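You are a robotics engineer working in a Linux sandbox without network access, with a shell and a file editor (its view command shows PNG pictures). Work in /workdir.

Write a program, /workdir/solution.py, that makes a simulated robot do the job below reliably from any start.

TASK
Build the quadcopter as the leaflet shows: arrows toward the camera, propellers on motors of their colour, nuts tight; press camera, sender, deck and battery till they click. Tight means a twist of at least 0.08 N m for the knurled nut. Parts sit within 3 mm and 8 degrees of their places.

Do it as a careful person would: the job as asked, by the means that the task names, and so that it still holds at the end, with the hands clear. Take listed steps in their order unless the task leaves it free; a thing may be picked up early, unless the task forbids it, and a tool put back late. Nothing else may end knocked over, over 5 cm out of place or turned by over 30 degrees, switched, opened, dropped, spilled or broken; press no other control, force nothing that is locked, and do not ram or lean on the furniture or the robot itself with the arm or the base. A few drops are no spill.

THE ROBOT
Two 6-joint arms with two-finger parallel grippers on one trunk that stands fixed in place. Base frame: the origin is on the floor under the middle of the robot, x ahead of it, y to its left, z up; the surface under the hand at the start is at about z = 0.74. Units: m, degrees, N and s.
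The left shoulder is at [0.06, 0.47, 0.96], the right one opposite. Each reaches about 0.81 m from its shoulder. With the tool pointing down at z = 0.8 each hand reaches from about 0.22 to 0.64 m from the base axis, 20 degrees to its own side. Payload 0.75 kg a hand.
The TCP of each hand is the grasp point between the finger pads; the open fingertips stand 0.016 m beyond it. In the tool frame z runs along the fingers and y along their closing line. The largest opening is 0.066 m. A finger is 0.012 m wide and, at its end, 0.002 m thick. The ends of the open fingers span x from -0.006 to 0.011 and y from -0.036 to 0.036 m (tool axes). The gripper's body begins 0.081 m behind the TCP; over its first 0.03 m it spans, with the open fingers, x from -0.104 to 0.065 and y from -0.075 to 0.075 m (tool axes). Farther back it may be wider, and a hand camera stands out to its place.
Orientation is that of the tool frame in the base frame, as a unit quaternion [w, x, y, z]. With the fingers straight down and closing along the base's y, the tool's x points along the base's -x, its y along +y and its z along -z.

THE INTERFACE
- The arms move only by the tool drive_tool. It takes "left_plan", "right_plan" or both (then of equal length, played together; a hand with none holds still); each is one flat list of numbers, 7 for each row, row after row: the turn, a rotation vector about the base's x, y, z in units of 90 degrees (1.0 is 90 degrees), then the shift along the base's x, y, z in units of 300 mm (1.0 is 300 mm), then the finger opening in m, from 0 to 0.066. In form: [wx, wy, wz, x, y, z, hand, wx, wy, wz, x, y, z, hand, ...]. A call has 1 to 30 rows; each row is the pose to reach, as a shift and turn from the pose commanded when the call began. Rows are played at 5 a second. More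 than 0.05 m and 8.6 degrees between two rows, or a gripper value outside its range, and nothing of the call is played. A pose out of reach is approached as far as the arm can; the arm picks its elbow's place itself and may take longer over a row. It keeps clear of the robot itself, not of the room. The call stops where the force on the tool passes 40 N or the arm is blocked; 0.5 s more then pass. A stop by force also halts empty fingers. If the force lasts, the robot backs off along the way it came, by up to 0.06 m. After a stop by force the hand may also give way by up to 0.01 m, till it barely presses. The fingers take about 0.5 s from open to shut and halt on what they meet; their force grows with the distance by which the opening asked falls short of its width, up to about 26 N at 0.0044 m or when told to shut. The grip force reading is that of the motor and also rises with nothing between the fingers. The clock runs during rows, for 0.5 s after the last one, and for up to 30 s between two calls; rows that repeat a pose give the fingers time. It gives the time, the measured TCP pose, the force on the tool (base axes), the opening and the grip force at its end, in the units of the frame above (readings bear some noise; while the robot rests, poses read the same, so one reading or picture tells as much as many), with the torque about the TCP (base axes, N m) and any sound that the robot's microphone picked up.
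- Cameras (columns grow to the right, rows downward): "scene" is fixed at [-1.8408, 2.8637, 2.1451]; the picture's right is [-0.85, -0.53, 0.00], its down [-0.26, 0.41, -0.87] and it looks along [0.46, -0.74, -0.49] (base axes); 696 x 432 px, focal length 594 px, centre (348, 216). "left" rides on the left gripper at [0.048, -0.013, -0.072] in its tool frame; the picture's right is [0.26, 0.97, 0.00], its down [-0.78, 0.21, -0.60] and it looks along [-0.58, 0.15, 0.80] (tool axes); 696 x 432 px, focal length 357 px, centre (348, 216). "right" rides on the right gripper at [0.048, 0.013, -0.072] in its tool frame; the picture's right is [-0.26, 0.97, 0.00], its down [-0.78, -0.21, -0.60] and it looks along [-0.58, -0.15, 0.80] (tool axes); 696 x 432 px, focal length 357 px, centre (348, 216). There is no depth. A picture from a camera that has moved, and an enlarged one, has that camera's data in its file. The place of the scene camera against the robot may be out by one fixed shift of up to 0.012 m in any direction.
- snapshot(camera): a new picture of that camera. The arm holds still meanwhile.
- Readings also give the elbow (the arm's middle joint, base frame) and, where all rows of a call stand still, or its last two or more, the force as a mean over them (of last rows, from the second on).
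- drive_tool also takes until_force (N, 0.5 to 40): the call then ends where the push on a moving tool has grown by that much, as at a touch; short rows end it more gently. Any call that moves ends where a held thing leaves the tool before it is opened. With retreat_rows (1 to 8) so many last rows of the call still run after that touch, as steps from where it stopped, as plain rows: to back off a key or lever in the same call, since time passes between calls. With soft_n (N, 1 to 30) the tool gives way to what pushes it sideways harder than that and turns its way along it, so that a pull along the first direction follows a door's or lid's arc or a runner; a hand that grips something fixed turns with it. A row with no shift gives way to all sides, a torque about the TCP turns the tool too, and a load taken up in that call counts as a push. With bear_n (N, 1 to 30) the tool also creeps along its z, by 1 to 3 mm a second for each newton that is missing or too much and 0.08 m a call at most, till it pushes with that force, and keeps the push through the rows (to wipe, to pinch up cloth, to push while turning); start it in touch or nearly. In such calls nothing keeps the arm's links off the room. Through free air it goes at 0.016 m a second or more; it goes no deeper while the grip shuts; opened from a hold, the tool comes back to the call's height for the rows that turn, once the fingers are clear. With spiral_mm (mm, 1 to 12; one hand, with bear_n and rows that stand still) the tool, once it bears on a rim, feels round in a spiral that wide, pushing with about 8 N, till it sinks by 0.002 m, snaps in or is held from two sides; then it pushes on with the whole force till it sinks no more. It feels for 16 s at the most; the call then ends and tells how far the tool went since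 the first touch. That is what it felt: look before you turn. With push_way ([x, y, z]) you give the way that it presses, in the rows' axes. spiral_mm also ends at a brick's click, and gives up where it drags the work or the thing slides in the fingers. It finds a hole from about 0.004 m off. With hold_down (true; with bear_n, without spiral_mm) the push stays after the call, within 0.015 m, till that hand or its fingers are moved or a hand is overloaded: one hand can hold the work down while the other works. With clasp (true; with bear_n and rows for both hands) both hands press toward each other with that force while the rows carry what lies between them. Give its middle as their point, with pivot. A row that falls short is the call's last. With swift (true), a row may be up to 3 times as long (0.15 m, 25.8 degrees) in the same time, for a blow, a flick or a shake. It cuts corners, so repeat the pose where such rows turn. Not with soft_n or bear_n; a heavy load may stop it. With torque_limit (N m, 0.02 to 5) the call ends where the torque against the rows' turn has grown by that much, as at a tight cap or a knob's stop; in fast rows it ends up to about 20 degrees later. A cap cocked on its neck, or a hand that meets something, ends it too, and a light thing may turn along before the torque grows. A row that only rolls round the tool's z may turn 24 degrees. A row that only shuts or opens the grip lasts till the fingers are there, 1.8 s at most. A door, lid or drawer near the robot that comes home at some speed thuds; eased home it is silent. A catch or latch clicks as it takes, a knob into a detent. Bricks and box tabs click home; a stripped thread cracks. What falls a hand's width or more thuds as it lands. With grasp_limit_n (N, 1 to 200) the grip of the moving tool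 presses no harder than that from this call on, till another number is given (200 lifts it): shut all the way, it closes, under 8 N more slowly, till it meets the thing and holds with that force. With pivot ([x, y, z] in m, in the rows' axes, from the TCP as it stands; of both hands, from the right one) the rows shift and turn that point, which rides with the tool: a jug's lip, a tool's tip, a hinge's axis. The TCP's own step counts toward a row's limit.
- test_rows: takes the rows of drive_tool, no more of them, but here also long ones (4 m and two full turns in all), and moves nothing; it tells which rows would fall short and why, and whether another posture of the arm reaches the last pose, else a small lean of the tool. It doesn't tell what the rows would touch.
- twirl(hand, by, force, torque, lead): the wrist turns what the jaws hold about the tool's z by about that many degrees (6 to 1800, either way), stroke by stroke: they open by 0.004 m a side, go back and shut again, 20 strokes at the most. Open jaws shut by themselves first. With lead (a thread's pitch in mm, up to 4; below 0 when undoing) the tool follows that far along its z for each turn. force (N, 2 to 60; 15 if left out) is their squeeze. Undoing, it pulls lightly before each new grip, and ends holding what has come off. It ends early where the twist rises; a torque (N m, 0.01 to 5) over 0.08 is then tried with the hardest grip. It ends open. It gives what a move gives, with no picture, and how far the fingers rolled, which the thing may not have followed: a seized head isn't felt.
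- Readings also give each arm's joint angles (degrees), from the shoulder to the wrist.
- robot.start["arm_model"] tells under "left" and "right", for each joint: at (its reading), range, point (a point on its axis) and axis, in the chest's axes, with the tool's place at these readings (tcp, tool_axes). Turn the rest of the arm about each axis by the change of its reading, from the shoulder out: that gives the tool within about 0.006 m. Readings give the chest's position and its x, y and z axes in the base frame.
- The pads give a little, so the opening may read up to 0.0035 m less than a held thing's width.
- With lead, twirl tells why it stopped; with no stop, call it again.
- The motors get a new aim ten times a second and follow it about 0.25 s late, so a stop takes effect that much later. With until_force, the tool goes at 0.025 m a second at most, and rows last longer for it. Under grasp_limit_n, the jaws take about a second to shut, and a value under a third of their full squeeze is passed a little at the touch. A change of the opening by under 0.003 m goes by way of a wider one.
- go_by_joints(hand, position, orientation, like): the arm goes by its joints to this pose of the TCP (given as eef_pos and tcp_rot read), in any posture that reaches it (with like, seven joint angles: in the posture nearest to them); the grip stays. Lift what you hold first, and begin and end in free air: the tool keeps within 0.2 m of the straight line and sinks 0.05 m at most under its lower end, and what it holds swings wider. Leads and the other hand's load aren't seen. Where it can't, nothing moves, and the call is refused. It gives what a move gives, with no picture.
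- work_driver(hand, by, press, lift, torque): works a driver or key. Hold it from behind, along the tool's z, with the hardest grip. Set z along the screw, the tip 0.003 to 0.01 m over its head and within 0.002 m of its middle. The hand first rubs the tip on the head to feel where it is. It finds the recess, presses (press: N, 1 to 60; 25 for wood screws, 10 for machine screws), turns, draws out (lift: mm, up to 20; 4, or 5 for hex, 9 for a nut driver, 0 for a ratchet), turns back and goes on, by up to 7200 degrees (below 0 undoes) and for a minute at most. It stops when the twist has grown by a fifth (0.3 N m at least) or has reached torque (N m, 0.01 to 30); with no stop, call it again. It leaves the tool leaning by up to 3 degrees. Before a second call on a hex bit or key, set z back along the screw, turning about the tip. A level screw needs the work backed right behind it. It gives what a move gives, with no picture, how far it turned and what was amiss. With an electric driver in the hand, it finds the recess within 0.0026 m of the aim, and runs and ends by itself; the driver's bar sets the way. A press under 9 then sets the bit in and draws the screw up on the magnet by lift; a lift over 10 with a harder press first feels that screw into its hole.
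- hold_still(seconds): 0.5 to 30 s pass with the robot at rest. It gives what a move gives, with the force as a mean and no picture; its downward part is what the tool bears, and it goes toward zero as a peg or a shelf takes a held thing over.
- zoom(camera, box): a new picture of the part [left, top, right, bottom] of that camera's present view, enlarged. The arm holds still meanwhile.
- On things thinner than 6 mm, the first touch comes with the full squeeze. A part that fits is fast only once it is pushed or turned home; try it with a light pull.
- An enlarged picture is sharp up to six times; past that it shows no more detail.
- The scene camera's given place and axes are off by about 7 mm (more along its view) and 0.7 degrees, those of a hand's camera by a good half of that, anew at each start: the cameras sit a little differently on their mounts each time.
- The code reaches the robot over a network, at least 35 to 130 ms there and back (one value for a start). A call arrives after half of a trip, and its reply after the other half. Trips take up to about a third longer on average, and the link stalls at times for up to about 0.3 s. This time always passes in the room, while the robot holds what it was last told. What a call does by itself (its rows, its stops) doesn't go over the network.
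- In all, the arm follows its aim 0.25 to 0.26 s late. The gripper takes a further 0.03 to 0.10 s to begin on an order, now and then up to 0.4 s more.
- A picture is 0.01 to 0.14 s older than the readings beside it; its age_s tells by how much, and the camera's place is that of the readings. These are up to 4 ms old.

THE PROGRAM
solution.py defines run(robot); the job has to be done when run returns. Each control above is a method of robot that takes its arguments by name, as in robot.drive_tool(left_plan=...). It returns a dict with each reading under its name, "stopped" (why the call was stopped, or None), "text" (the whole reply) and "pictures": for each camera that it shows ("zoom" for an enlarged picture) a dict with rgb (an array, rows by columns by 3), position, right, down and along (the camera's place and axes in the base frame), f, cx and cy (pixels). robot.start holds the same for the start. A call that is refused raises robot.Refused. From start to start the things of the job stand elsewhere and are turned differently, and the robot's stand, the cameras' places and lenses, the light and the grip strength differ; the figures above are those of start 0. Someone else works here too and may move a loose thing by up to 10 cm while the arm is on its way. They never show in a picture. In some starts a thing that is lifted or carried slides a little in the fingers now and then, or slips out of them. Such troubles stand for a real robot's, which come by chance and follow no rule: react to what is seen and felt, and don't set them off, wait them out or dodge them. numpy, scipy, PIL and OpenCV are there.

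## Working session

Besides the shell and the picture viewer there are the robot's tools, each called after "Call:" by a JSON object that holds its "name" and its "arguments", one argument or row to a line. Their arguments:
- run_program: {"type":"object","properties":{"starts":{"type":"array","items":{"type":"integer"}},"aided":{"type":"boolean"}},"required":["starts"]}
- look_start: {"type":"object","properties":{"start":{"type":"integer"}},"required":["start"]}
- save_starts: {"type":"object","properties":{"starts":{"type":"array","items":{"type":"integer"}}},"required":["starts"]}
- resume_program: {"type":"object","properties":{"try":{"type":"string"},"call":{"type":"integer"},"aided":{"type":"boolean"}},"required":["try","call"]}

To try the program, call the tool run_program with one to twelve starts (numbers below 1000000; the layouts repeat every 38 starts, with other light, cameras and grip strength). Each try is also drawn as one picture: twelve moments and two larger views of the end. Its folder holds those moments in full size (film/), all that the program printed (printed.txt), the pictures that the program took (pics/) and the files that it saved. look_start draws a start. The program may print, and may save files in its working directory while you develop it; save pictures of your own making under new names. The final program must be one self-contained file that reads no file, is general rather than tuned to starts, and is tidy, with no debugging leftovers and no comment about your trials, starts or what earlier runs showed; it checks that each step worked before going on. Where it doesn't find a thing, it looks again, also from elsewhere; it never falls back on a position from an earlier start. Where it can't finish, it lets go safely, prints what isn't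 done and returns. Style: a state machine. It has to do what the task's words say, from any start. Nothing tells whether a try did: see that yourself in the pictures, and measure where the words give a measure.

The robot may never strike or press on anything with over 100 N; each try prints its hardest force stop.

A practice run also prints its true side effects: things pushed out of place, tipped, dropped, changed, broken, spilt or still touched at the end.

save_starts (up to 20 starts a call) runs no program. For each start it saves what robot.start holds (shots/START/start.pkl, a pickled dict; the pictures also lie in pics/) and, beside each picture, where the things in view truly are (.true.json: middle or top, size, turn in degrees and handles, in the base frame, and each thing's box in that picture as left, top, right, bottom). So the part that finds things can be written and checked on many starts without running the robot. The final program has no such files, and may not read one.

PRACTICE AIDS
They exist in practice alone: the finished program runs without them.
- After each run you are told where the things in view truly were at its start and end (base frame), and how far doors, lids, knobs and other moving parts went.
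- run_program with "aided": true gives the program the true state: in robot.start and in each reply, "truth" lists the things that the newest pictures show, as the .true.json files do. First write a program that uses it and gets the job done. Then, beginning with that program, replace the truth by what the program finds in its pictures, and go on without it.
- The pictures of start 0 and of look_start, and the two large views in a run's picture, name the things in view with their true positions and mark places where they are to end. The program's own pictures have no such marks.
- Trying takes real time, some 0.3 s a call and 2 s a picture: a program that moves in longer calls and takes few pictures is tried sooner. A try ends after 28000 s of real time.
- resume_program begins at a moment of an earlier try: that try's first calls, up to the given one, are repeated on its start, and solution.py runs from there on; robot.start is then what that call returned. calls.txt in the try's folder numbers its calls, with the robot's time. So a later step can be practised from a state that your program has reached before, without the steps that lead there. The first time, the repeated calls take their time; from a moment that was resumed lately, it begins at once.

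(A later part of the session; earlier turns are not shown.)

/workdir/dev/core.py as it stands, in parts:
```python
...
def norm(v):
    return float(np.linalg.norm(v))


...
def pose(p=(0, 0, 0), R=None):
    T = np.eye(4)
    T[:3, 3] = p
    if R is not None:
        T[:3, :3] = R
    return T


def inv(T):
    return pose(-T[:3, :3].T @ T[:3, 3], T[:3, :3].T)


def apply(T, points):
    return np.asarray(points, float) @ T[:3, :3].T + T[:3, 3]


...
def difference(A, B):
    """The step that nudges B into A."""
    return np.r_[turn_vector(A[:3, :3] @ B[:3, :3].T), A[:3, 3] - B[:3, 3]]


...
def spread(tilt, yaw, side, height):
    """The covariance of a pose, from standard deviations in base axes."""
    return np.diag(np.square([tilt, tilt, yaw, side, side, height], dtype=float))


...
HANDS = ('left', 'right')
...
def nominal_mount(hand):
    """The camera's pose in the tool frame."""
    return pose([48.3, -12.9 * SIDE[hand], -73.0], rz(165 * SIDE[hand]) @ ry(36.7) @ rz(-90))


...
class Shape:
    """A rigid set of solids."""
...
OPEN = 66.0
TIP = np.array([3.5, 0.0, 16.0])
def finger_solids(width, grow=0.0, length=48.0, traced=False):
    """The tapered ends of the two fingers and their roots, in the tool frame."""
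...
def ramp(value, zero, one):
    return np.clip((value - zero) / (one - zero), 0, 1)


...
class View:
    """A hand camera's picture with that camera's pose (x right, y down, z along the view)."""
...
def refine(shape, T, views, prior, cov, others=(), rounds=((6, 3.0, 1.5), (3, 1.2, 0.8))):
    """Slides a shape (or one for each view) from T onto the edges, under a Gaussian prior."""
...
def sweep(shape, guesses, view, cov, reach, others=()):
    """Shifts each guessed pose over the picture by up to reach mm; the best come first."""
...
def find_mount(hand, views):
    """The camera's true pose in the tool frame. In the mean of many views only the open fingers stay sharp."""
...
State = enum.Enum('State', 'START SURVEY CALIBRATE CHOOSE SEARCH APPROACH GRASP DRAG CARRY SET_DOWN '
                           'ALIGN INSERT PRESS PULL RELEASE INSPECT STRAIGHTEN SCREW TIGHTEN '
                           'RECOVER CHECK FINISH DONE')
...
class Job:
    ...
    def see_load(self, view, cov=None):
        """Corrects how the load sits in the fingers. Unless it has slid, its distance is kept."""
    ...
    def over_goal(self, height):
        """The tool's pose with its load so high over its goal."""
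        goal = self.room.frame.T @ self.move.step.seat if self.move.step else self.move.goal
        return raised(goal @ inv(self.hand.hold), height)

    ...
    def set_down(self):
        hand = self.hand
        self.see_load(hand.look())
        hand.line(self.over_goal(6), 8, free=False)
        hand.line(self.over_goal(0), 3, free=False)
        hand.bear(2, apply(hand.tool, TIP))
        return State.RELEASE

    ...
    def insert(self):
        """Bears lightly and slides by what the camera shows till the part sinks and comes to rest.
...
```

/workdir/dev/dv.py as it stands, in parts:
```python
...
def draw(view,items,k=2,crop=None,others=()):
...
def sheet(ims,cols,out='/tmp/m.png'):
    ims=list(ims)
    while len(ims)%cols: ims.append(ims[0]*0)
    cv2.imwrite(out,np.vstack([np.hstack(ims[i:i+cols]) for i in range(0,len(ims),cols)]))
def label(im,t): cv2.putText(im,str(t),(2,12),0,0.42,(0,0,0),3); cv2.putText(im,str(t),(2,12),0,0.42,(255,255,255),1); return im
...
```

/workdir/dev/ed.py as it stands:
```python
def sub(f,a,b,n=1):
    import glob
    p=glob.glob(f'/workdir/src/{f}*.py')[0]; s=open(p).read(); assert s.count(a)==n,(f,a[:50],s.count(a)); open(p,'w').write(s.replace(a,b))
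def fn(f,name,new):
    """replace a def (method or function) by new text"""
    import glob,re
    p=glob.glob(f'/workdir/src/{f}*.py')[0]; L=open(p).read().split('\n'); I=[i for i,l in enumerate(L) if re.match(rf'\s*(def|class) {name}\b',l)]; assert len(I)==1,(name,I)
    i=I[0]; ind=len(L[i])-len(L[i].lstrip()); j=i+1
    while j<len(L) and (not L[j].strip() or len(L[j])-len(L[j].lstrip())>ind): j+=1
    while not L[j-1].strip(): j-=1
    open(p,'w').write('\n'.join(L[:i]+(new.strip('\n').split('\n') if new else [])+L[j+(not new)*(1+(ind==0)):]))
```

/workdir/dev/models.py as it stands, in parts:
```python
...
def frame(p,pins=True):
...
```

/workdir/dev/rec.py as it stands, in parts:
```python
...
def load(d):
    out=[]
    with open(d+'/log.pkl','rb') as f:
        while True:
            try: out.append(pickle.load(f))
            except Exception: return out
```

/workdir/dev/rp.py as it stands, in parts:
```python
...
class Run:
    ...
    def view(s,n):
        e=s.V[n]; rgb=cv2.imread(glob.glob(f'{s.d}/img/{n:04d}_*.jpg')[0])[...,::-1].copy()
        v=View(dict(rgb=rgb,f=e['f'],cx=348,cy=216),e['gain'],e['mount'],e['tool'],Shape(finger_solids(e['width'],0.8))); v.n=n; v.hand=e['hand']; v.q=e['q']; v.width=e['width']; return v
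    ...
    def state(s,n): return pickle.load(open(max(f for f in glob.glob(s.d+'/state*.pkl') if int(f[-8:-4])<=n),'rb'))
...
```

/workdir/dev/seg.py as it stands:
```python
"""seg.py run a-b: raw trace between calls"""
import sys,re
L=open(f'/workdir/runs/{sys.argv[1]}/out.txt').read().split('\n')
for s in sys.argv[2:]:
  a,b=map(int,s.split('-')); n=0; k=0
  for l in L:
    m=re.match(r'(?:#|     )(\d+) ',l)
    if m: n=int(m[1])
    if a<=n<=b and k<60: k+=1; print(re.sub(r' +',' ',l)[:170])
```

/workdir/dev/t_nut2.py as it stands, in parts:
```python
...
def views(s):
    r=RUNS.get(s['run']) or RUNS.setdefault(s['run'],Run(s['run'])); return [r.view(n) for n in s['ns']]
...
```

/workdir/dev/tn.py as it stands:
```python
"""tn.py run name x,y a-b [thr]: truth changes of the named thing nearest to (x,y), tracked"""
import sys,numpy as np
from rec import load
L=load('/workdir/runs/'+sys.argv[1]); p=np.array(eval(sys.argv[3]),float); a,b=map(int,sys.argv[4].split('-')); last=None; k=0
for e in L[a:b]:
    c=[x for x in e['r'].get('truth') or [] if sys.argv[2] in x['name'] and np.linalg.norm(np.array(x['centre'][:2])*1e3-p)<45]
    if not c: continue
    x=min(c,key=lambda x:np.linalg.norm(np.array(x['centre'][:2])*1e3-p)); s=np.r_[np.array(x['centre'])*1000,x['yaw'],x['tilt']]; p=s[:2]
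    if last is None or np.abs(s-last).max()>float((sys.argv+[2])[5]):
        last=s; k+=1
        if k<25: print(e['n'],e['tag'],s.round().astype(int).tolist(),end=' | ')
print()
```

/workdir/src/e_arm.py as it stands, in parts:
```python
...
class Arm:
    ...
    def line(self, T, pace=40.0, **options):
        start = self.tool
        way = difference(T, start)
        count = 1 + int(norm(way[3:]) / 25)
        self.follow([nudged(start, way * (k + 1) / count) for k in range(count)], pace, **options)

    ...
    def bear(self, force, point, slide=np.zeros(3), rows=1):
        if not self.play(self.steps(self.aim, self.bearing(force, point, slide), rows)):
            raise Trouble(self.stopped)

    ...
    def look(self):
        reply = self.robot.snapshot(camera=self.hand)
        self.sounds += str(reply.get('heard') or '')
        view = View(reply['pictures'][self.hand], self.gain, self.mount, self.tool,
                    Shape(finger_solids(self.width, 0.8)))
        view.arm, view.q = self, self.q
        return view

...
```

```bash
cd /workdir/dev; cat > rel.py <<'EOF'
"""rel.py run name a-b: truth of a thing relative to the frame, when it changes"""
import sys,numpy as np
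from rec import load
L=load('/workdir/runs/'+sys.argv[1]); a,b=map(int,sys.argv[3].split('-')); last=None; k=0
np.set_printoptions(precision=1,suppress=True,linewidth=170)
for e in L[a:b]:
    tr=e['r'].get('truth') or []; f=[x for x in tr if 'frame' in x['name']]; c=[x for x in tr if sys.argv[2] in x['name']]
    if not f or not c: continue
    f=f[0]; x=min(c,key=lambda x:np.linalg.norm(np.array(x['centre'])-f['centre'])); y=np.radians(f['yaw']); d=(np.array(x['centre'])-f['centre'])*1e3
    s=np.r_[d[0]*np.cos(y)+d[1]*np.sin(y),-d[0]*np.sin(y)+d[1]*np.cos(y),d[2],(x['yaw']-f['yaw']+90)%180-90,x['tilt'],np.array(f['centre'])*1e3,f['yaw'],f['tilt']]
    if last is None or np.abs(s-last).max()>0.3:
        last=s; k+=1
        if k<45: print(e['n'],e['tag'],s[:5],s[5:])
EOF
python rel.py 027_start130 sender 322-340; python rel.py 027_start130 sender 358-375;  python rel.py 027_start130 sender 605-700; python rel.py 027_start120 sender 227-260;  python seg.py 027_start130 632-651
```

```text
322 align [ 2.4 62.1 30.   2.   1. ] [ 457.  -33.  763. -121.    0.]
323 align [ 0.5 63.3 17.   1.   2. ] [ 457.  -33.  763. -121.    0.]
324 insert [-0.9 63.6 17.   1.   2. ] [ 457.  -33.  763. -121.    0.]
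325 insert [-0.  64.1 17.   1.   2. ] [ 457.  -33.  763. -121.    0.]
327 insert [ 1.3 63.8 17.   1.   2. ] [ 457.  -33.  763. -121.    0.]
329 insert [ 1.  62.4 17.   1.   2. ] [ 457.  -33.  763. -121.    0.]
331 insert [-0.  64.1 17.   1.   2. ] [ 457.  -33.  763. -121.    0.]
333 insert [ 0.7 62.8 17.   1.   2. ] [ 457.  -33.  763. -120.    0.]
335 insert [ 1.6 63.3 17.   0.   2. ] [ 457.  -33.  763. -120.    0.]
337 recover [ 1.  62.4 29.   1.   1. ] [ 457.  -33.  763. -121.    0.]
338 carry [  12.1 -121.1   19.     1.     1. ] [ 457.  -33.  763. -121.    0.]
339 set_down [  12.1 -121.1   18.     1.     1. ] [ 457.  -33.  763. -121.    0.]
358 align [-0.  64.1 33.   1.   2. ] [ 457.  -33.  763. -121.    0.]
359 align [ 2.2 64.3 17.   1.   2. ] [ 457.  -33.  763. -121.    0.]
361 insert [ 1.3 63.8 17.   1.   2. ] [ 457.  -33.  763. -121.    0.]
363 insert [ 1.9 64.6 17.   1.   3. ] [ 457.  -33.  763. -120.    0.]
365 insert [ 2.9 62.9 17.   1.   3. ] [ 458.  -32.  763. -120.    0.]
367 insert [ 2.4 63.8 17.   1.   3. ] [ 459.  -32.  763. -120.    0.]
369 insert [ 3.3 64.3 17.   1.   3. ] [ 459.  -32.  763. -120.    0.]
371 insert [ 2.4 63.8 17.   1.   3. ] [ 459.  -32.  763. -120.    0.]
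373 recover [ 3.8 63.4 30.   1.   3. ] [ 459.  -32.  763. -120.    0.]
374 carry [ 1.6 63.3 36.   1.   3. ] [ 459.  -32.  763. -120.    0.]
605 align [-1.8 57.3 28.   1.   0. ] [ 455.  -36.  763. -121.    0.]
606 align [ 0.8 64.7 25.   1.   0. ] [ 455.  -36.  763. -121.    0.]
607 align [ 0.8 64.7 26.   1.   0. ] [ 455.  -36.  763. -121.    0.]
608 align [-0.  64.1 17.   1.   0. ] [ 455.  -36.  763. -121.    0.]
610 insert [ 0.5 63.3 14.   1.   0. ] [ 455.  -36.  763. -121.    0.]
614 insert [ 0.5 63.3 14.   1.   1. ] [ 456.  -35.  763. -121.    0.]
616 insert [ 0.5 63.3 14.   2.   1. ] [ 456.  -35.  763. -121.    0.]
618 insert [ 1.1 64.3 13.   3.   1. ] [ 455.  -35.  763. -122.    0.]
620 press [ 0.2 63.8 12.   3.   1. ] [ 455.  -35.  763. -122.    0.]
626 pull [-0.3 64.7 15.   3.   1. ] [ 453.  -36.  767. -122.    2.]
627 pull [ 0.2 63.8 20.   3.   1. ] [ 454.  -36.  763. -122.    0.]
628 recover [-1.2 64.1 36.   3.   1. ] [ 454.  -36.  763. -122.    0.]
629 carry [ 0.2 63.8 30.   2.   2. ] [ 454.  -36.  763. -122.    0.]
631 align [-0.3 64.7 18.   2.   2. ] [ 454.  -36.  763. -122.    0.]
632 insert [-0.3 64.7 18.   2.   3. ] [ 454.  -36.  763. -122.    0.]
633 insert [ 1.6 63.5 15.   2.   2. ] [ 454.  -36.  763. -122.    0.]
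635 insert [ 1.1 64.3 12.   2.   2. ] [ 454.  -36.  763. -122.    0.]
640 press [ 0.5 65.2 12.   2.   2. ] [ 454.  -36.  763. -122.    0.]
642 pull [ 0.5 65.2 12.   2.   1. ] [ 454.  -36.  763. -122.    0.]
643 pull [-0.1 64.4 14.   3.   1. ] [ 452.  -37.  766. -123.    2.]
645 pull [-2.2 65.8 15.   2.   2. ] [ 453.  -37.  763. -122.    0.]
647 release [-3.5 69.7 15.   3.   0. ] [ 451.  -36.  763. -122.    0.]
227 align [-0.6 62.6 28.   0.   1. ] [396.  -4. 763. -71.   0.]
228 align [-1.6 62.9 17.   1.   0. ] [396.  -4. 763. -71.   0.]
229 insert [-1.3 63.9 17.   1.   1. ] [396.  -4. 763. -71.   0.]
230 insert [-1.3 63.9 14.   1.   1. ] [396.  -4. 763. -71.   0.]
232 insert [ 0.  64.5 13.   1.   1. ] [396.  -4. 763. -71.   0.]
234 insert [-1.3 63.9 12.   1.   1. ] [396.  -4. 763. -71.   0.]
235 insert [ 0.  64.5 12.   2.   1. ] [396.  -4. 763. -71.   0.]
236 insert [ 0.  64.5 11.   2.   1. ] [396.  -4. 763. -71.   0.]
238 press [ 0.9 64.2 10.   2.   0. ] [396.  -3. 763. -71.   0.]
241 release [ 0.  64.5 10.   2.   0. ] [396.  -3. 763. -71.   0.]
#632 insert 2044s
 632 sender q0.53 s98 [ 0.1 0.1 -0.1 -0. 0. -0. ]
 632 frame q0.52 s246 [ 0.3 -0. 0. -0.3 0.3 -0.3]
 MISFIT sender [-0.1 -0. 0.1 -0.4 -0.4 -7.3] F [-2.2 -1.1 2. ] 
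 634 sender q0.51 s90 [-0.1 -0.1 0.1 0.1 -0. 0. ]
 634 frame q0.47 s211 [ 0.3 -0.1 0. 0.3 0.1 -0.4]
 MISFIT sender [ 0.3 -0.2 -0.1 1.1 0.9 -3.8] F [-5.4 -3.3 3. ] 
 636 sender q0.53 s93 [ 0. 0. 0.2 0. 0. -0. ]
 636 frame q0.47 s209 [ 0.4 0. -0. -0.1 -0.2 -0.1]
 MISFIT sender [ 0.2 0. -0.2 -0.2 0.4 -1. ] F [0.7 1.1 7.4] 
 sounds F [0.7 1.1 7.4] tq [-0.09, 0.13, -0.03]
#637 press 2051s
 sounds F [-5.2 -4.7 21.1] tq [0.12, -0.02, 0.02]
#642 pull 2064s
 644 sender q0.51 s94 [ 0. 0.1 -0.2 -0. 0. -0. ]
 644 frame q0.27 s113 [-1.1 -1.4 0.2 1.6 0.7 -0.4]
 644 frame q0.36 s158 [ 0.6 -1.6 0.2 2. -0.3 -2.3]
 sounds F [-1.4 -0.4 5. ] tq [-0.13, 0.06, -0.04]
#646 release 2075s
#649 inspect 2081s
 650 frame q0.60 s445 [ 0.1 -0.2 -0.4 -3.5 -0. -0.7]
#651 choose 2083s
MOVE standoff left cost 0.3 tilt 5 5 gaps 13.0 13.0 from [456.3 314.2 746.2] to [432.6 7.5 750.2] seat
```

```bash
cd /workdir/dev; sed -n '/^def find_mount/,$p' ../src/f_find.py; cat ../src/g_calib.py; cat > t_mnt.py <<'EOF'
from rp import *
np.set_printoptions(precision=1,suppress=True,linewidth=200)
for d in sorted(glob.glob(f'/workdir/runs/{sys.argv[1]}_*')):
    s=pickle.load(open(sorted(glob.glob(d+'/state*.pkl'))[0],'rb'))
    print(d[-8:],*[f"{difference(m,nominal_mount(h))} {o}" for h,(o,m,g) in s['arms'].items()])
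EOF
python t_mnt.py '02[67]'
```

```text
def find_mount(hand, views):
    """The camera's true pose in the tool frame. In the mean of many views only the open fingers stay sharp."""
    fingers = Shape(finger_solids(OPEN, 0, 40, True) + finger_solids(OPEN, -0.01))
    picture = dict(views[0].lens, rgb=sum(np.float32(view.rgb) for view in views) / len(views))
    view, cov = View(picture, 1, nominal_mount(hand), pose()), spread(0.3, 0.3, 4, 4)
    guesses = sweep(fingers, [pose(view.T[:3, 2] * depth) for depth in range(-12, 13, 4)], view, cov, 12)
    fits = [refine(fingers, T, [view], pose(), cov, rounds=((14, 7, 3), (6, 3, 1.5), (3, 1.2, 0.8)))
            for _, T, _ in guesses]
    return inv(max(fits, key=lambda fit: fit.quality).T) @ view.T
# ---------------------------------------------------------------------------- calibration

class Calibration:
    """Finds the joints' zero offsets that make all sightings of the frame agree."""

    STIFFNESS = np.r_[np.tile([1.0, 1, 1, 2.5, 2.5, 2.5], 2) ** -2, np.full(3, 1e-6)]

    def __init__(self, arms):
        self.arms, self.sightings, self.place, self.trusts = arms, [], None, []

    def add(self, view, fit):
        if self.place is None:
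            self.place = on_table(fit.T)
        weight = np.linalg.cholesky(np.linalg.inv(4 * fit.cov + spread(0.15, 0.15, 0.35, 0.35))).T
        self.sightings.append((view.arm, view.q, inv(view.tool) @ fit.T, weight))
        for tolerance in (1e3, 1e3, 30, 10, 5, 5):
            self.improve(tolerance)

    def improve(self, tolerance):
        """One robust least-squares step on the offsets and the frame's place."""
        H, self.trusts = np.diag(self.STIFFNESS), []
        pull = -self.STIFFNESS * np.r_[self.arms[0].offsets, self.arms[1].offsets, 0, 0, 0]
        for arm, q, seen, weight in self.sightings:
            T, first = forward(arm.hand, q + arm.offsets) @ seen, 6 * self.arms.index(arm)
            J = np.zeros((6, 15))
            J[:, first:first + 6] = jacobian(arm.hand, q + arm.offsets, T[:3, 3])
            J[2:5, 12:] = -np.eye(3)
            J, miss = weight @ J, weight @ difference(self.place, T)
            self.trusts.append(1 / (1 + miss @ miss / tolerance ** 2))
            H, pull = H + self.trusts[-1] * J.T @ J, pull + self.trusts[-1] * J.T @ miss
        step = np.linalg.solve(H, pull)
        for arm, change in zip(self.arms, step[:12].reshape(2, 6)):
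            arm.offsets = arm.offsets + change
        self.place = nudged(self.place, np.r_[0, 0, step[12:], 0])
start105 [ 0.  -0.5  0.1 -4.1  2.1  8.7] [-0.5  0.  -0.1 -0.9 -2.6 -3.1] [-0.   0.2 -0.5  1.9  1.9 -3. ] [ 0.5  0.1  0.2 -3.5  0.1  0.3]
_start55 [-0.   0.   0.5 -1.4  1.8  3.1] [-1.   0.2 -0.3  2.  -0.3 -1.5] [ 0.   0.  -0.  -2.2  3.   2.2] [-0.7  0.1 -0.3  1.5  0.9 -2.5]
_start56 [-0.  -0.   0.3 -0.4 -0.6  1.1] [ 0.3  0.1 -0.2 -0.6  1.8  1.7] [ 0.5 -0.3 -0.1  2.2 -1.8  0.9] [ 1.3  0.3 -0.1 -3.4  0.5 -1.6]
_start58 [-0.2  0.1  0.3 -1.2  2.3  1.1] [-0.3 -0.1  0.2  1.2 -0.1  3. ] [-0.   0.1 -0.1  7.6 -0.1 -3.5] [ 1.5  0.1  0.  -3.1 -0.9  0.6]
_start59 [ 0.  -0.1  0.4 -4.6  0.4  7.8] [-0.6  0.1 -0.1  0.8 -0.6 -0.9] [ 0.2 -0.  -0.2 -5.  -5.4  1.2] [ 0.8 -0.1  0.4 -2.6 -0.6 -1.8]
_start62 [ 0.1  0.2  0.3 -2.5  4.2 -0.2] [ 0.  -0.   0.1 -0.2 -0.4  0.6] [ 0.  -0.6  0.3 -0.5  0.9  5.3] [ 0.2  0.  -0.2 -0.5  0.3 -2.7]
_start64 [-0.2 -0.3  0.3 -4.5 -0.7  4.6] [-0.7 -0.1  0.2  0.4 -0.9  1.1] [-0.1 -0.3  0.6 -1.3 -1.4  2.2] [-1.3 -0.3  0.6  2.   1.9  0.5]
_start66 [ 0.2  0.1 -0.3 -2.6 -0.3  0.1] [ 0.5 -0.4  0.6 -1.3 -1.2  2.5] [-0.   0.1  0.  -2.1  0.9  2. ] [-0.9 -0.2  0.1  2.6 -0.6  0.5]
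_start68 [ 0.1 -0.2 -0.3 -0.8 -3.5  2.7] [-2.   0.4 -0.1  4.6  0.1 -5.3] [ 0.4  0.1  0.3 -1.7 -1.9  6.7] [-1.1 -0.3  0.2  2.3  2.1 -0.1]
_start72 [-0.   0.2  0.   2.4  1.7  0.1] [ 0.2 -0.3  0.6 -0.5 -0.7  1.4] [ 0.2  0.4  0.1 -0.4 -3.2  4.8] [-1.1 -0.1 -0.2  3.5  0.5 -1.1]
_start73 [-0.  -0.1 -0.5  0.9  1.1  6.8] [ 1.  -0.1  0.3 -0.2  2.3  0.6] [ 0.2 -0.   0.2  1.9 -7.8 -5.8] [ 2.  -0.1  0.2 -3.2 -2.1  1.2]
_start79 [-0.1  0.1 -0.  -2.2 -3.7 10.7] [-0.7  0.   0.1  2.6 -0.9 -0. ] [-0.1  0.1 -0.3  1.7  5.1  0.6] [-0.6 -0.2 -0.1  3.  -1.2 -4.5]
start116 [-0.3 -0.2  0.1 -0.2 -2.1 -3.1] [-0.2  0.5 -0.7  1.6  1.8 -1.9] [-0.   0.  -0.3  0.   7.7 -4.7] [ 2.3  0.3 -0.2 -5.  -0.3 -2.3]
start118 [-0.1 -0.1  0.2  4.6 -2.6 -7.8] [-0.  -0.8  1.3 -0.5 -0.2  1.3] [ 0.3 -0.2  0.2  0.4  3.5 -1.4] [-1.5 -0.4  0.3  4.1  1.9 -4.7]
start119 [-0.1  0.1  0.4 -1.7  2.4  5.4] [-1.6  0.7 -1.1  3.4 -0.4 -1.7] [-0.1 -0.2 -0.  -1.8  5.2 -2.4] [-0.3  0.2 -0.3 -0.1  1.1  0.5]
start120 [ 0.  -0.4 -0.1 -8.5  1.9  9.6] [0.  0.  0.3 1.6 0.6 2.8] [ 0.   0.  -0.  -0.4  4.2  8.5] [ 0.3  0.1 -0.4  1.1 -1.   2.9]
start121 [-0.2  0.1 -0.  -1.1 -0.9 -3.8] [-0.4 -0.2  0.5  0.1 -2.3  3.8] [-0.2  0.1  0.1  6.   5.1 -5.9] [-0.9 -0.1 -0.   1.4  0.6 -2.7]
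start124 [-0.5 -0.6  0.1  1.8 -0.1 -0.3] [ 0.3 -0.1  0.3  0.1 -1.3 -1.1] [-0.  -0.1 -0.  -0.8  0.1  2.7] [-0.7  0.1 -0.1  2.3 -1.8  0.7]
start128 [-0.4 -0.4 -0.   0.5 -0.2  3.4] [ 0.5 -0.1  0.1 -1.2  0.9  0.5] [ 0.  -0.   0.  -0.2  0.9  3.8] [ 0.2 -0.1  0.1 -0.3  0.5 -1.4]
start130 [-0.1 -0.   0.3  1.3 -4.3 -6.5] [-0.  -0.1  0.1  1.  -2.  -1.3] [-0.4 -0.  -1.3 -4.7 -4.9 10.8] [-0.5 -0.2 -0.7  1.7 -1.4  1.3]
start136 [-0.  -0.4  0.   2.7  2.1  0.6] [ 0.5 -0.3  0.1 -0.7 -0.6  2.4] [ 0.2 -0.2 -0.   7.   0.1 -2.5] [-0.4  0.2 -0.8  1.7 -1.1 -1.7]
start141 [-0.3 -0.1  0.2  1.9 -0.3 -0.7] [ 0.7 -0.1  0.2 -2.5 -1.6  1.6] [-0.1 -0.1  0.  -2.7  0.5  1.6] [-1.8 -0.2  0.2  2.1  0.6 -0.8]
start145 [-0.3 -0.6  0.1 -3.6  0.3  4.5] [ 0.  -0.1  0.   1.  -0.2 -0.7] [ 0.1  0.1  0.2 -8.5 -1.7  5.1] [ 0.1  0.1 -0.1  0.8 -1.6  1.6]
start146 [-0.2 -0.2  0.3  6.5 -3.8 -3.2] [ 0.1  0.1 -0.1 -0.5  0.3 -0.9] [ 0.   0.3  0.1  0.1 -0.4 -5. ] [ 0.5 -0.2  0.7 -1.5 -0.7  0.4]
```

```bash
cd /workdir/dev; cat t_mount2.py | head -30; grep -n "def finger_solids" -B12 -A28 ../src/c_shapes.py; cat dv.py | head -30
```

```text
from rp import *
for d in sorted(glob.glob('/workdir/runs/02[345]_start*')):
    st=pickle.load(open(sorted(glob.glob(d+'/state*.pkl'))[0],'rb')); r=Run(d); o=[]
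    for h in HANDS:
        V=[r.view(n) for n,e in r.V.items() if e['hand']==h and e['tag']=='survey'][:11]; m=find_mount(h,V)
        o.append(difference(st['arms'][h][1],m)[3:].round(1))
        tip=lambda M:apply(inv(M),TIP)
        o.append((tip(st['arms'][h][1])-tip(m)).round(1))
    print(d[14:],*o)
1-# ---------------------------------------------------------------------------- the gripper
2-
3-OPEN = 66.0
4-TIP = np.array([3.5, 0.0, 16.0])
5-
6-
7:def finger_solids(width, grow=0.0, length=48.0, traced=False):
8-    """The tapered ends of the two fingers and their roots, in the tool frame."""
9-    def section(back, grow, bulge=0.0):
10-        return [[x, width / 2 + y, TIP[2] - back + (grow if back == 0 else 0)]
11-                for x, bevel in ((-1.5 - 0.355 * back - grow, 0), (8.5 + 0.204 * back + bulge + grow, bulge / 9))
12-                for y in (0.098 * back + bevel - grow, min(1.55 + 0.435 * back, 25.5) + grow)]
13-
14-    end = np.array(section(0, grow) + section(length, grow))
15-    root = np.array(section(47, 0) + section(56, 0, 6) + section(62, 0, 8) + section(68, 0, 8) + section(80, 0))
16-    return [Hull(corners * [1, side, 1], DARK, traced and corners is end)
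17-            for corners in (end, root) for side in (-1, 1)]
18-
19-
20-def rectangle(x0, x1, y0, y1, z, spacing, filled=False):
21-    xs, ys = (np.linspace(a, b, 2 + int(abs(b - a) / spacing)) for a, b in ((x0, x1), (y0, y1)))
22-    return [(x, y, z) for x in xs for y in ys if filled or x in xs[[0, -1]] or y in ys[[0, -1]]]
23-
24-
25-@functools.lru_cache(None)
26-def gripper_points(shut, opened):
27-    """Points round the fingertips and the fingers as they move between two openings, and round the body."""
28-    def fingers(backs, spacing):
29-        return np.array([point for back in backs for side in (-1, 1) for point in rectangle(
30-            -1.5 - 0.355 * back, 8.5 + 0.204 * back + 10 * (back > 47),
31-            side * (shut / 2 + 0.098 * back), side * (opened / 2 + min(1.55 + 0.435 * back, 25.5)),
32-            TIP[2] - back, spacing)])
33-
34-    rail = [(-32, 20, 77, -72), (-34, 23, 77, -85), (-36, 26, 77, -98)]
35-    camera = [(30, 60, 24, -70), (40, 68, 24, -82)]
import os
os.environ['OPENBLAS_NUM_THREADS']='1'
import sys,time,pickle,json,glob
sys.path.insert(0,'/workdir/dev')
from core import *
from rec import load
np.set_printoptions(precision=2,suppress=True,linewidth=170)
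def campose(p):
    R=np.c_[p['right'],p['down'],p['along']]; u,_,v=np.linalg.svd(R)
    return pose(np.array(p['position'])*1e3,u@v)
def pic(e):
    p=dict(list(e['r']['pictures'].values())[0]); p['rgb']=cv2.imread(p['file'])[...,::-1].copy(); return p
def shots(run,tags=None):
    """(entry, hand, last readings) for every picture"""
    last=None
    for e in load(run):
        if 'left_eef_pos' in e['r']: last=e['r']
        if e['name'] in('snapshot','zoom') and (tags is None or e['tag'] in tags): yield e,e['kw']['camera'],last
def truepose(t): return pose([t['centre'][0]*1e3,t['centre'][1]*1e3,t['foot_top_z'][0]*1e3],rz(t['yaw']))
def draw(view,items,k=2,crop=None,others=()):
    im=cv2.resize(view.rgb[...,::-1],None,fx=k,fy=k,interpolation=cv2.INTER_CUBIC); allp=[]
    for shape,T in items:
        o=Outline(shape,T,view,others,most=3000)
        if len(o.points)<2: continue
        o.measure(T,3); m,w,_=o.residuals(T,0.8); P=(o.place(T)[0]+0.5)*k-0.5; allp.append(P)
        for p,ww in zip(P,w/o.weight): cv2.circle(im,(int(p[0]*16),int(p[1]*16)),12,(255,255,0) if ww>0.3 else (255,0,255),-1,cv2.LINE_AA,4)
    if crop:
        P=np.concatenate(allp) if allp else np.array([[0,0],[696*k,432*k]]); c=(P.min(0)+P.max(0))/2; s=max(P.max(0)-P.min(0))*1.25+20
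        A=np.array([[crop/s,0,crop/2-c[0]*crop/s],[0,crop/s,crop/2-c[1]*crop/s]]); im=cv2.warpAffine(im,A,(crop,crop),flags=cv2.INTER_AREA)
    return im
```

```bash
cd /workdir/dev; cat > t_mount3.py <<'EOF'
from rp import *
import os
if not os.path.exists('/workdir/cache/means.pkl'):
    M={}
    for d in sorted(glob.glob('/workdir/runs/02[3567]_start*')):
        r=Run(d)
        for h in HANDS:
            V=[r.view(n) for n,e in r.V.items() if e['hand']==h and n<45][:11]
            M[d[14:],h]=(V[0].lens,np.float16(sum(np.float32(v.rgb) for v in V)/len(V)),np.float16(np.std([np.float32(v.rgb) for v in V],0).mean(2)))
    pickle.dump(M,open('/workdir/cache/means.pkl','wb'))
M=pickle.load(open('/workdir/cache/means.pkl','rb'))
fingers = Shape(finger_solids(OPEN, 0, 40, True) + finger_solids(OPEN, -0.01))
def fits(key):
    lens,rgb,sd=M[key]; view,cov=View(dict(lens,rgb=np.float32(rgb)),1,nominal_mount(key[1]),pose()),spread(0.3,0.3,4,4)
    guesses = sweep(fingers, [pose(view.T[:3, 2] * depth) for depth in range(-12, 13, 4)], view, cov, 12)
    return view,sorted([refine(fingers, T, [view], pose(), cov, rounds=((14, 7, 3), (6, 3, 1.5), (3, 1.2, 0.8))) for _, T, _ in guesses],key=lambda f:-f.quality)
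if __name__=='__main__':
    ims=[]; rows=[]
    for key in M:
        v,F=fits(key); rows.append((F[0].quality,key,v,F))
    rows.sort(key=lambda x:x[0]); np.set_printoptions(precision=1)
    for q,key,v,F in rows[:10]: print(key,[f'{f.quality:.2f}' for f in F],difference(F[0].T,pose()))
    print(np.percentile([x[0] for x in rows],[10,50,90])*100)
    sheet([label(cv2.resize(draw(v,[(fingers,F[0].T)]),None,fx=.68,fy=.68,interpolation=cv2.INTER_AREA),f'{key} {q:.2f}') for q,key,v,F in rows[:3]+[x for x in rows if x[1]==('027_start130','right')]],2)
EOF
python t_mount3.py | head -20
```

```text
('027_start130', 'right') ['0.39', '0.39', '0.38', '0.38', '0.38', '0.38', '0.35'] [  0.3   0.    1.3   4.9   3.5 -10.8]
('027_start130', 'left') ['0.58', '0.58', '0.58', '0.56', '0.50', '0.44', '0.36'] [ 0.1  0.  -0.3 -1.2  4.4  6.6]
('025_start57', 'left') ['0.60', '0.60', '0.60', '0.54', '0.53', '0.41', '0.31'] [ 0.2 -0.1 -0.2 -5.9  0.3  5.4]
('027_start116', 'left') ['0.60', '0.60', '0.60', '0.60', '0.53', '0.52', '0.33'] [ 0.3  0.2 -0.1  0.5  1.8  3.3]
('025_start65', 'left') ['0.60', '0.60', '0.60', '0.53', '0.53', '0.45', '0.40'] [ 0.1 -0.3 -0.4 -3.4  1.7  5.9]
('025_start69', 'left') ['0.62', '0.62', '0.62', '0.62', '0.62', '0.54', '0.37'] [ 0.2 -0.1 -0.1 -2.4 -1.6  2.6]
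('025_start57', 'right') ['0.70', '0.69', '0.69', '0.47', '0.37', '0.36', '0.35'] [ 0.1  0.1 -0.5  4.2  3.4 -8.9]
('026_start64', 'left') ['0.70', '0.70', '0.70', '0.56', '0.32', '0.31', '0.31'] [ 0.2  0.3 -0.3  5.   0.8 -4.4]
('025_start70', 'left') ['0.71', '0.71', '0.71', '0.71', '0.71', '0.71', '0.56'] [ 0.2  0.  -0.  -0.7 -2.  -2.9]
('023_start10', 'right') ['0.71', '0.71', '0.71', '0.70', '0.54', '0.53', '0.45'] [-0.4  0.3  0.2  2.6  3.5  1.9]
[71.2 85.1 93.3]
```

View /tmp/m.png

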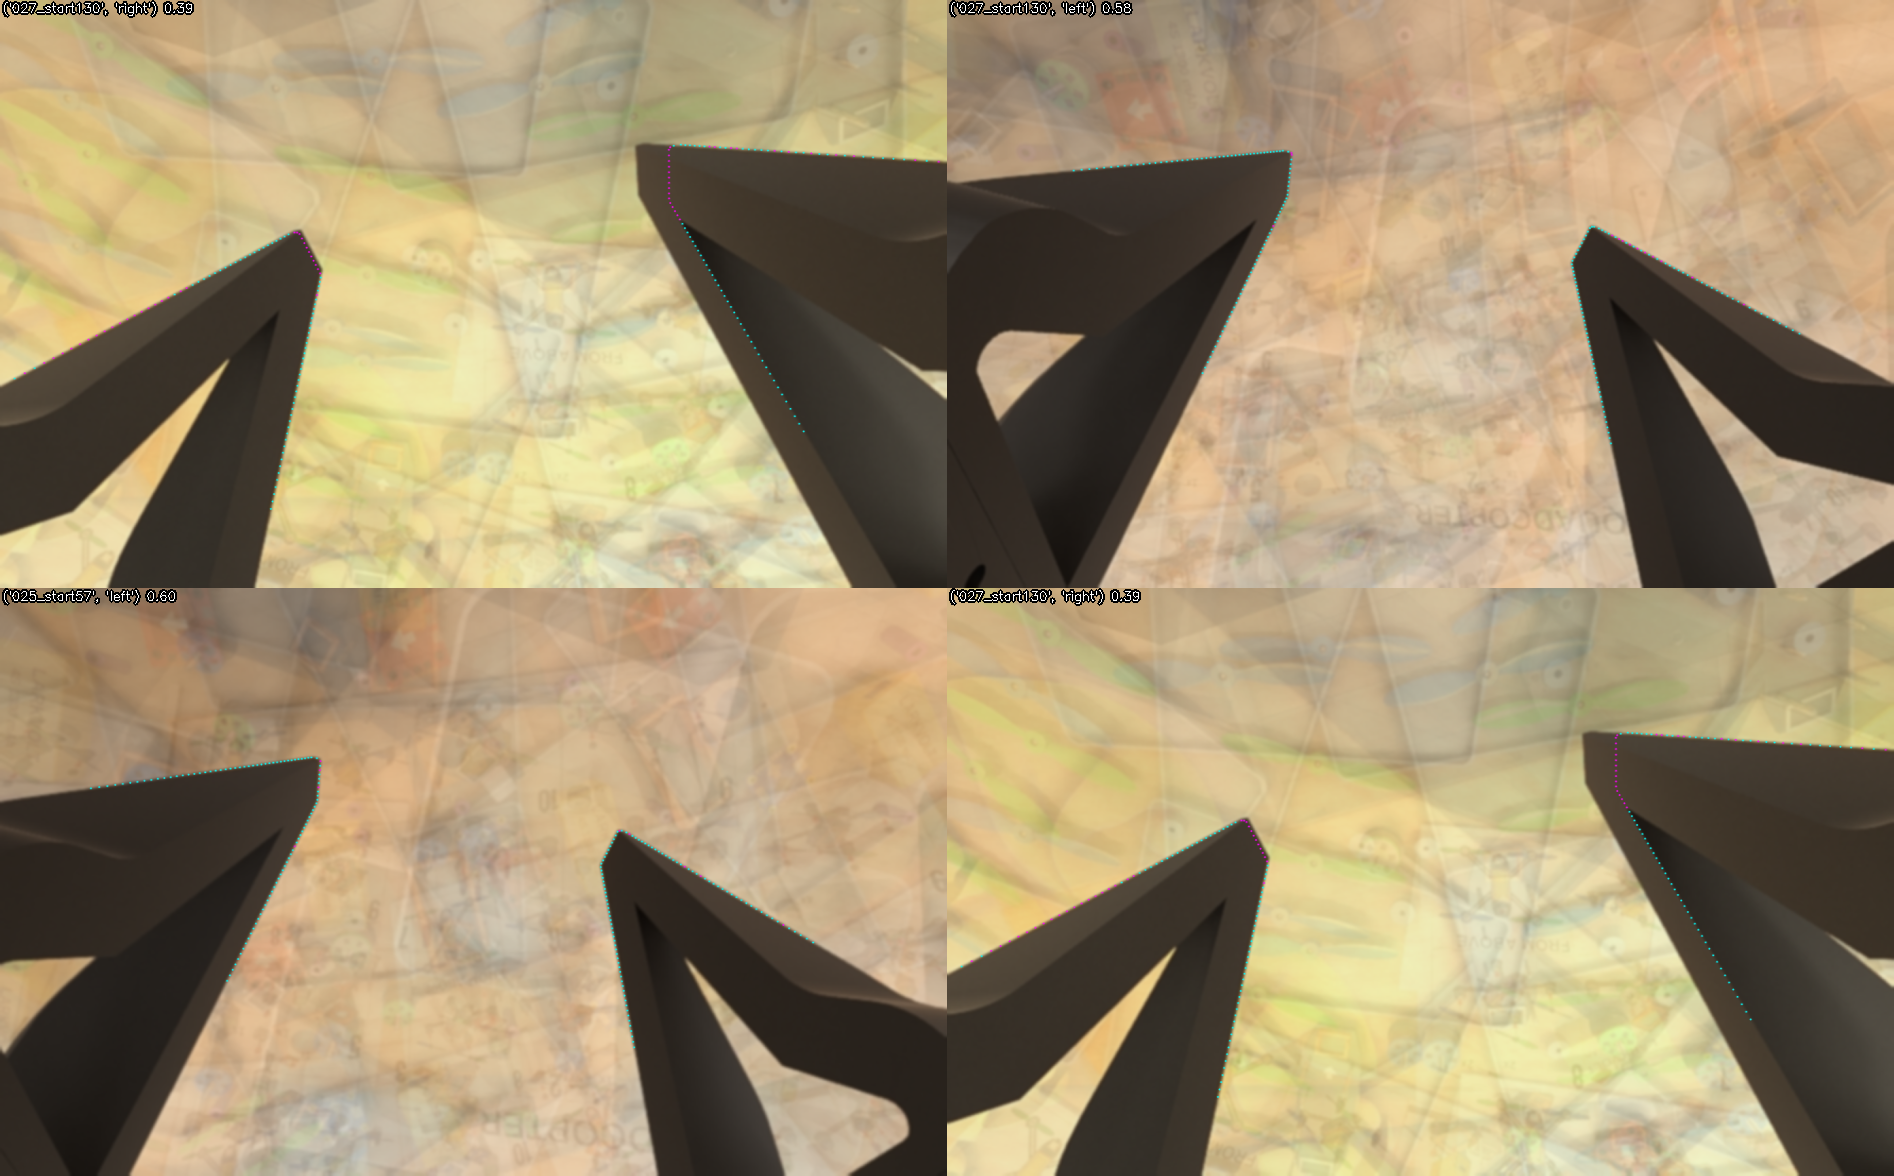

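```bash
cd /workdir/dev; cat > t_mount4.py <<'EOF'
from t_mount3 import *
def fits2(key,nominal=None):
    lens,rgb,sd=M[key]; light=np.float32(rgb).mean(2); dark,bright=np.percentile(light,[10,60])
    sil=255*ramp((light-dark)/(bright-dark),0.3,0.7)
    view,cov=View(dict(lens,rgb=np.dstack([sil]*3)),1,nominal_mount(key[1]) if nominal is None else nominal,pose()),spread(0.3,0.3,5,5)
    guesses = sweep(fingers, [pose(view.T[:3, 2] * depth) for depth in range(-20, 21, 4)], view, cov, 18)
    return view,sorted([refine(fingers, T, [view], pose(), cov, rounds=((14, 7, 3), (6, 3, 1.5), (3, 1.2, 0.8))) for _, T, _ in guesses],key=lambda f:-f.quality)
rows=[]; np.set_printoptions(precision=1)
for key in M:
    v,F=fits(key); t=time.time(); v2,G=fits2(key); t=time.time()-t; rows.append((norm(difference(F[0].T,G[0].T)),key,G,F))
rows.sort(key=lambda x:-x[0])
for d,key,G,F in rows[:6]: print(key,[f'{f.quality:.2f}' for f in G],difference(G[0].T,pose()),difference(F[0].T,pose()))
print(t,np.percentile([x[2][0].quality for x in rows],[0,10,50,90])*100)
D=np.array([np.r_[difference(G[0].T,F[0].T),apply(G[0].T,TIP)-apply(F[0].T,TIP)] for _,_,G,F in rows[1:]]); np.set_printoptions(precision=2); print(D.mean(0),D.std(0))
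D=np.array([difference(G[0].T,pose()) for _,_,G,F in rows]); print(D.mean(0),D.std(0),np.abs(D).max(0))
EOF
python t_mount4.py | head -20
```

```text
('027_start130', 'right') ['0.99', '0.99', '0.99', '0.99', '0.99', '0.99', '0.99', '0.99', '0.99', '0.99', '0.99'] [ 0.1 -0.   0.   2.6  0.  -3.3] [  0.3   0.    1.3   4.9   3.5 -10.8]
('027_start121', 'left') ['0.98', '0.98', '0.98', '0.98', '0.98', '0.98', '0.98', '0.98', '0.98', '0.98', '0.98'] [ 0.3 -0.2  0.1  1.1  0.6  3.4] [ 0.2 -0.1  0.   1.   0.6  3.7]
('025_start69', 'left') ['0.98', '0.98', '0.98', '0.98', '0.98', '0.98', '0.98', '0.98', '0.98', '0.98', '0.98'] [ 0.3 -0.1  0.1 -2.3 -1.5  2.3] [ 0.2 -0.1 -0.1 -2.4 -1.6  2.6]
('027_start136', 'right') ['0.98', '0.98', '0.98', '0.98', '0.98', '0.98', '0.98', '0.98', '0.98', '0.98', '0.97'] [-0.2  0.2 -0.  -6.7  0.2  2.4] [-0.2  0.2  0.1 -6.8  0.2  2.7]
('025_start57', 'left') ['0.99', '0.99', '0.99', '0.99', '0.99', '0.99', '0.99', '0.99', '0.99', '0.99', '0.99'] [ 0.3 -0.2 -0.  -5.8  0.3  5.2] [ 0.2 -0.1 -0.2 -5.9  0.3  5.4]
('025_start74', 'right') ['1.00', '1.00', '1.00', '1.00', '1.00', '1.00', '1.00', '1.00', '1.00', '1.00', '1.00'] [-0.2 -0.4  0.  -1.1 -7.1  0.3] [-0.1 -0.4  0.1 -1.1 -7.1  0.6]
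0.2707087993621826 [96.9 98.1 99.4 99.9]
[ 0.02  0.01  0.03  0.03  0.02 -0.14  0.04  0.01 -0.15] [0.04 0.04 0.08 0.03 0.03 0.07 0.03 0.02 0.07]
[ 0.04  0.06 -0.    0.37 -0.18 -1.22] [0.21 0.23 0.25 3.58 2.75 4.42] [ 0.52  0.63  0.7   8.92  8.33 10.85]
```

```bash
cd /workdir/dev; cat > /tmp/e2.py <<'EOF'
import sys; sys.path.insert(0,'/workdir/dev')
from ed import *
fn('f_find','find_mount','''def find_mount(hand, views):
    """The camera's true pose in the tool frame. In the mean of many views only the open fingers stay dark."""
    fingers = Shape(finger_solids(OPEN, 0, 40, True) + finger_solids(OPEN, -0.01))
    light = sum(view.rgb.mean(2, keepdims=True) for view in views)
    outline = 255 * ramp(ramp(light, *np.percentile(light, [10, 60])), 0.3, 0.7)
    view = View(dict(views[0].lens, rgb=outline), np.ones(3), nominal_mount(hand), pose())
    cov = spread(0.3, 0.3, 5, 5)
    guesses = sweep(fingers, [pose(view.T[:3, 2] * depth) for depth in range(-16, 17, 4)], view, cov, 18)
    fits = [refine(fingers, T, [view], pose(), cov, rounds=((14, 7, 3), (6, 3, 1.5), (3, 1.2, 0.8)))
            for _, T, _ in guesses]
    return inv(max(fits, key=lambda fit: fit.quality).T) @ view.T
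''')
fn('k_job','set_down','''    def set_down(self):
        """Lowers the load step by step: it may have slid down in the fingers."""
        hand = self.hand
        self.see_load(hand.look())
        for height in (16, 10, 5, 0):
            if hand.force[2] < 8:
                hand.line(self.over_goal(height), 3 + height / 2, free=False)
        hand.bear(2, apply(hand.tool, TIP))
        return State.RELEASE
''')
EOF
python /tmp/e2.py; python seg.py 027_start130 1033-1060 | head -30; python tn.py 027_start130 "nut" 393,-178 0-1100; python - <<'EOF'
import sys; sys.path.insert(0,'/workdir/dev')
from rp import *
r=Run('027_start130'); s=r.state(1033)
print([(n,T[:3,3].round()) for n,T,seat in s['parts'] if n=='nut'])
EOF
python rel.py 027_start130 "nut" 1033-1060; python seg.py 027_start136 0-2000 | grep -n GRASP: ; grep -B12 -A6 "^GRASP:" ../runs/027_start136/out.txt | cut -c1-160;  grep -B8 -A6 "^GRASP:" ../runs/027_start119/out.txt | cut -c1-160
```

```text
#1033 choose 2851s
MOVE frame right cost 14.6 tilt 5 5 gaps 13.0 13.0 from [458.1 -30.3 739.1] to [ 450. -108. 740.] spot
#1033 approach 2851s
 1034 frame q0.45 s186 [ 0.2 -0.4 -0.1 -2.5 -7. 0. ]
#1035 grasp 2857s
 1036 frame q0.41 s297 [ 0.2 -0.4 -0.1 -0. 0.4 0.2]
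 1040 frame q0.56 s163 [ 0.3 -0.4 0.1 0.1 0.2 -0.7]
 1043 frame q0.60 s143 [-0.1 -0.4 0.1 -1.6 -3. 0.1]
#1044 carry 2875s
#1045 set_down 2921s
 1045 frame q0.52 s125 [ 0. -0. 0. 0. -0. 0.]
#1049 release 2938s
#1052 inspect 2948s
 1053 frame q0.43 s166 [-1.8 -0.1 -0.2 -0.6 -0.5 1.8]
#1054 choose 2950s
MOVE green propeller right cost 0.3 tilt 1 2 gaps 13.0 13.0 from [ 550. -380. 747.8] to [367.7 -25.3 769. ] seat
#1054 approach 2951s
 1055 green propeller q0.78 s274 [1. 0.9 0.5 7.4 3.9 0.8]
#1056 grasp 2957s
 1057 green propeller q0.76 s510 [-0.5 -0. -0. -0.1 -0.3 0.9]
 1059 green propeller q0.73 s233 [ 0. -0.3 0.1 0.3 0.6 -0.5]
593 approach [393, -178, 746, 129, 0] | 1048 set_down [393, -177, 746, 129, 3] | 1073 insert [393, -178, 746, 129, 0] | 
[('nut', array([335.,  42., 740.])), ('nut', array([ 361., -153.,  740.])), ('nut', array([ 380., -100.,  741.])), ('nut', array([732.,   3., 743.]))]
1033 approach [  -2.  -142.3  -17.   -34.     0. ] [ 447.  -37.  763. -121.    0.]
1041 grasp [  -5.6 -142.2  -18.   -34.     0. ] [ 445.  -40.  764. -121.    0.]
1042 grasp [  -7.5 -141.   -31.   -34.     0. ] [ 443.  -41.  777. -121.    1.]
1043 grasp [  -8.3 -141.5  -31.   -34.     0. ] [ 443.  -42.  777. -121.    1.]
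1044 carry [-41.9 -61.7 -35.  -50.    0. ] [ 436. -117.  781.   -1.    1.]
1045 set_down [-41.9 -61.7 -34.  -50.    0. ] [ 436. -117.  780.   -1.    1.]
1046 set_down [-42.9 -62.8 -22.  -50.    1. ] [ 437. -116.  768.   -1.    1.]
1047 set_down [-43.9 -61.8 -21.  -50.    2. ] [ 438. -116.  767.   -1.    2.]
1048 set_down [-43.9 -62.8 -21.  -50.    3. ] [ 438. -115.  767.   -1.    2.]
1050 release [-43.9 -62.8 -21.  -50.    2. ] [ 438. -115.  767.   -1.    2.]
     865 frame q0.55 s165 [-0.  -0.1  0.4  1.1  1.2  0.4]
     868 frame q0.56 s158 [-0.1 -0.1 -0.1 -0.9  0.6  0.3]
     871 frame q0.55 s158 [-0.3 -0.1 -0.4 -1.1 -1.1  1.1]
#874 tighten 2326s
     875 frame q0.51 s148 [-0.1  0.  -0.3  0.7 -1.2  0.7]
   NOTE twist 1 0 -4 0 9 5 11 15 20 
#890 choose 2366s
MOVE nut right cost 10.9 tilt 0 0 gaps 5.0 13.0 from [ 303.6 -429.8  739.7] to [376. -70. 740.] spot
#891 approach 2371s
     892 nut q0.59 s58 [ 0.  -0.1  8.8 -0.1 -1.1  0.1]
#893 grasp 2375s
     894 nut q0.52 s99 [ 0.  -0.1 12.4  0.   0.1  0.1]
GRASP: stopped in row 2 (right hand): the force on the tool passed its limit at 55 N (the readings are from after the stop); the commanded pose is now the measu
#898 recover 2381s
#900 choose 2383s
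MOVE nut right cost 16.9 tilt 0 0 gaps 5.0 13.0 from [ 303.5 -430.8  739.8] to [376. -70. 740.] spot
#900 approach 2385s
     902 nut q0.66 s64 [ 0.1 -0.1  5.1  0.   0.2  0. ]
#903 grasp 2390s
   offsets [-1.6  0.7 -1.1  3.4 -0.4 -1.7] [-0.3  0.2 -0.3 -0.1  1.1  0.5] [0.8 0.9 0.9 0.8 0.9 0.8 0.5 0.9 0.9 0.8 0.9 0.7 0.9 0.9 0.9 0.9 0.9 0.8 0.8 0.7 0.9 
#75 choose 347s
MOVE frame right cost 14.1 tilt 25 25 gaps 13.0 13.0 from [522.  -10.4 740. ] to [440.  12. 740.] spot
#76 approach 376s
     77 frame q0.61 s388 [ 0.1  0.4  0.1 -0.8 -0.7 -0.2]
#78 grasp 382s
     79 frame q0.50 s631 [-0.   0.5 -0.1  0.5  0.3 -0.2]
     81 frame q0.59 s397 [ 0.4  0.2 -0.1  0.4  0.1 -0. ]
GRASP: something is in the way of the hand
#84 recover 392s
#85 choose 393s
MOVE frame right cost 12.0 tilt 24 25 gaps 0.0 13.0 from [514.7 -16.  760.1] to [440.  12. 740.] spot
#85 carry 398s
#86 set_down 401s
     86 frame q0.65 s382 [-0.1 -0.   0.   0.4 -0.4 -0.1]
```

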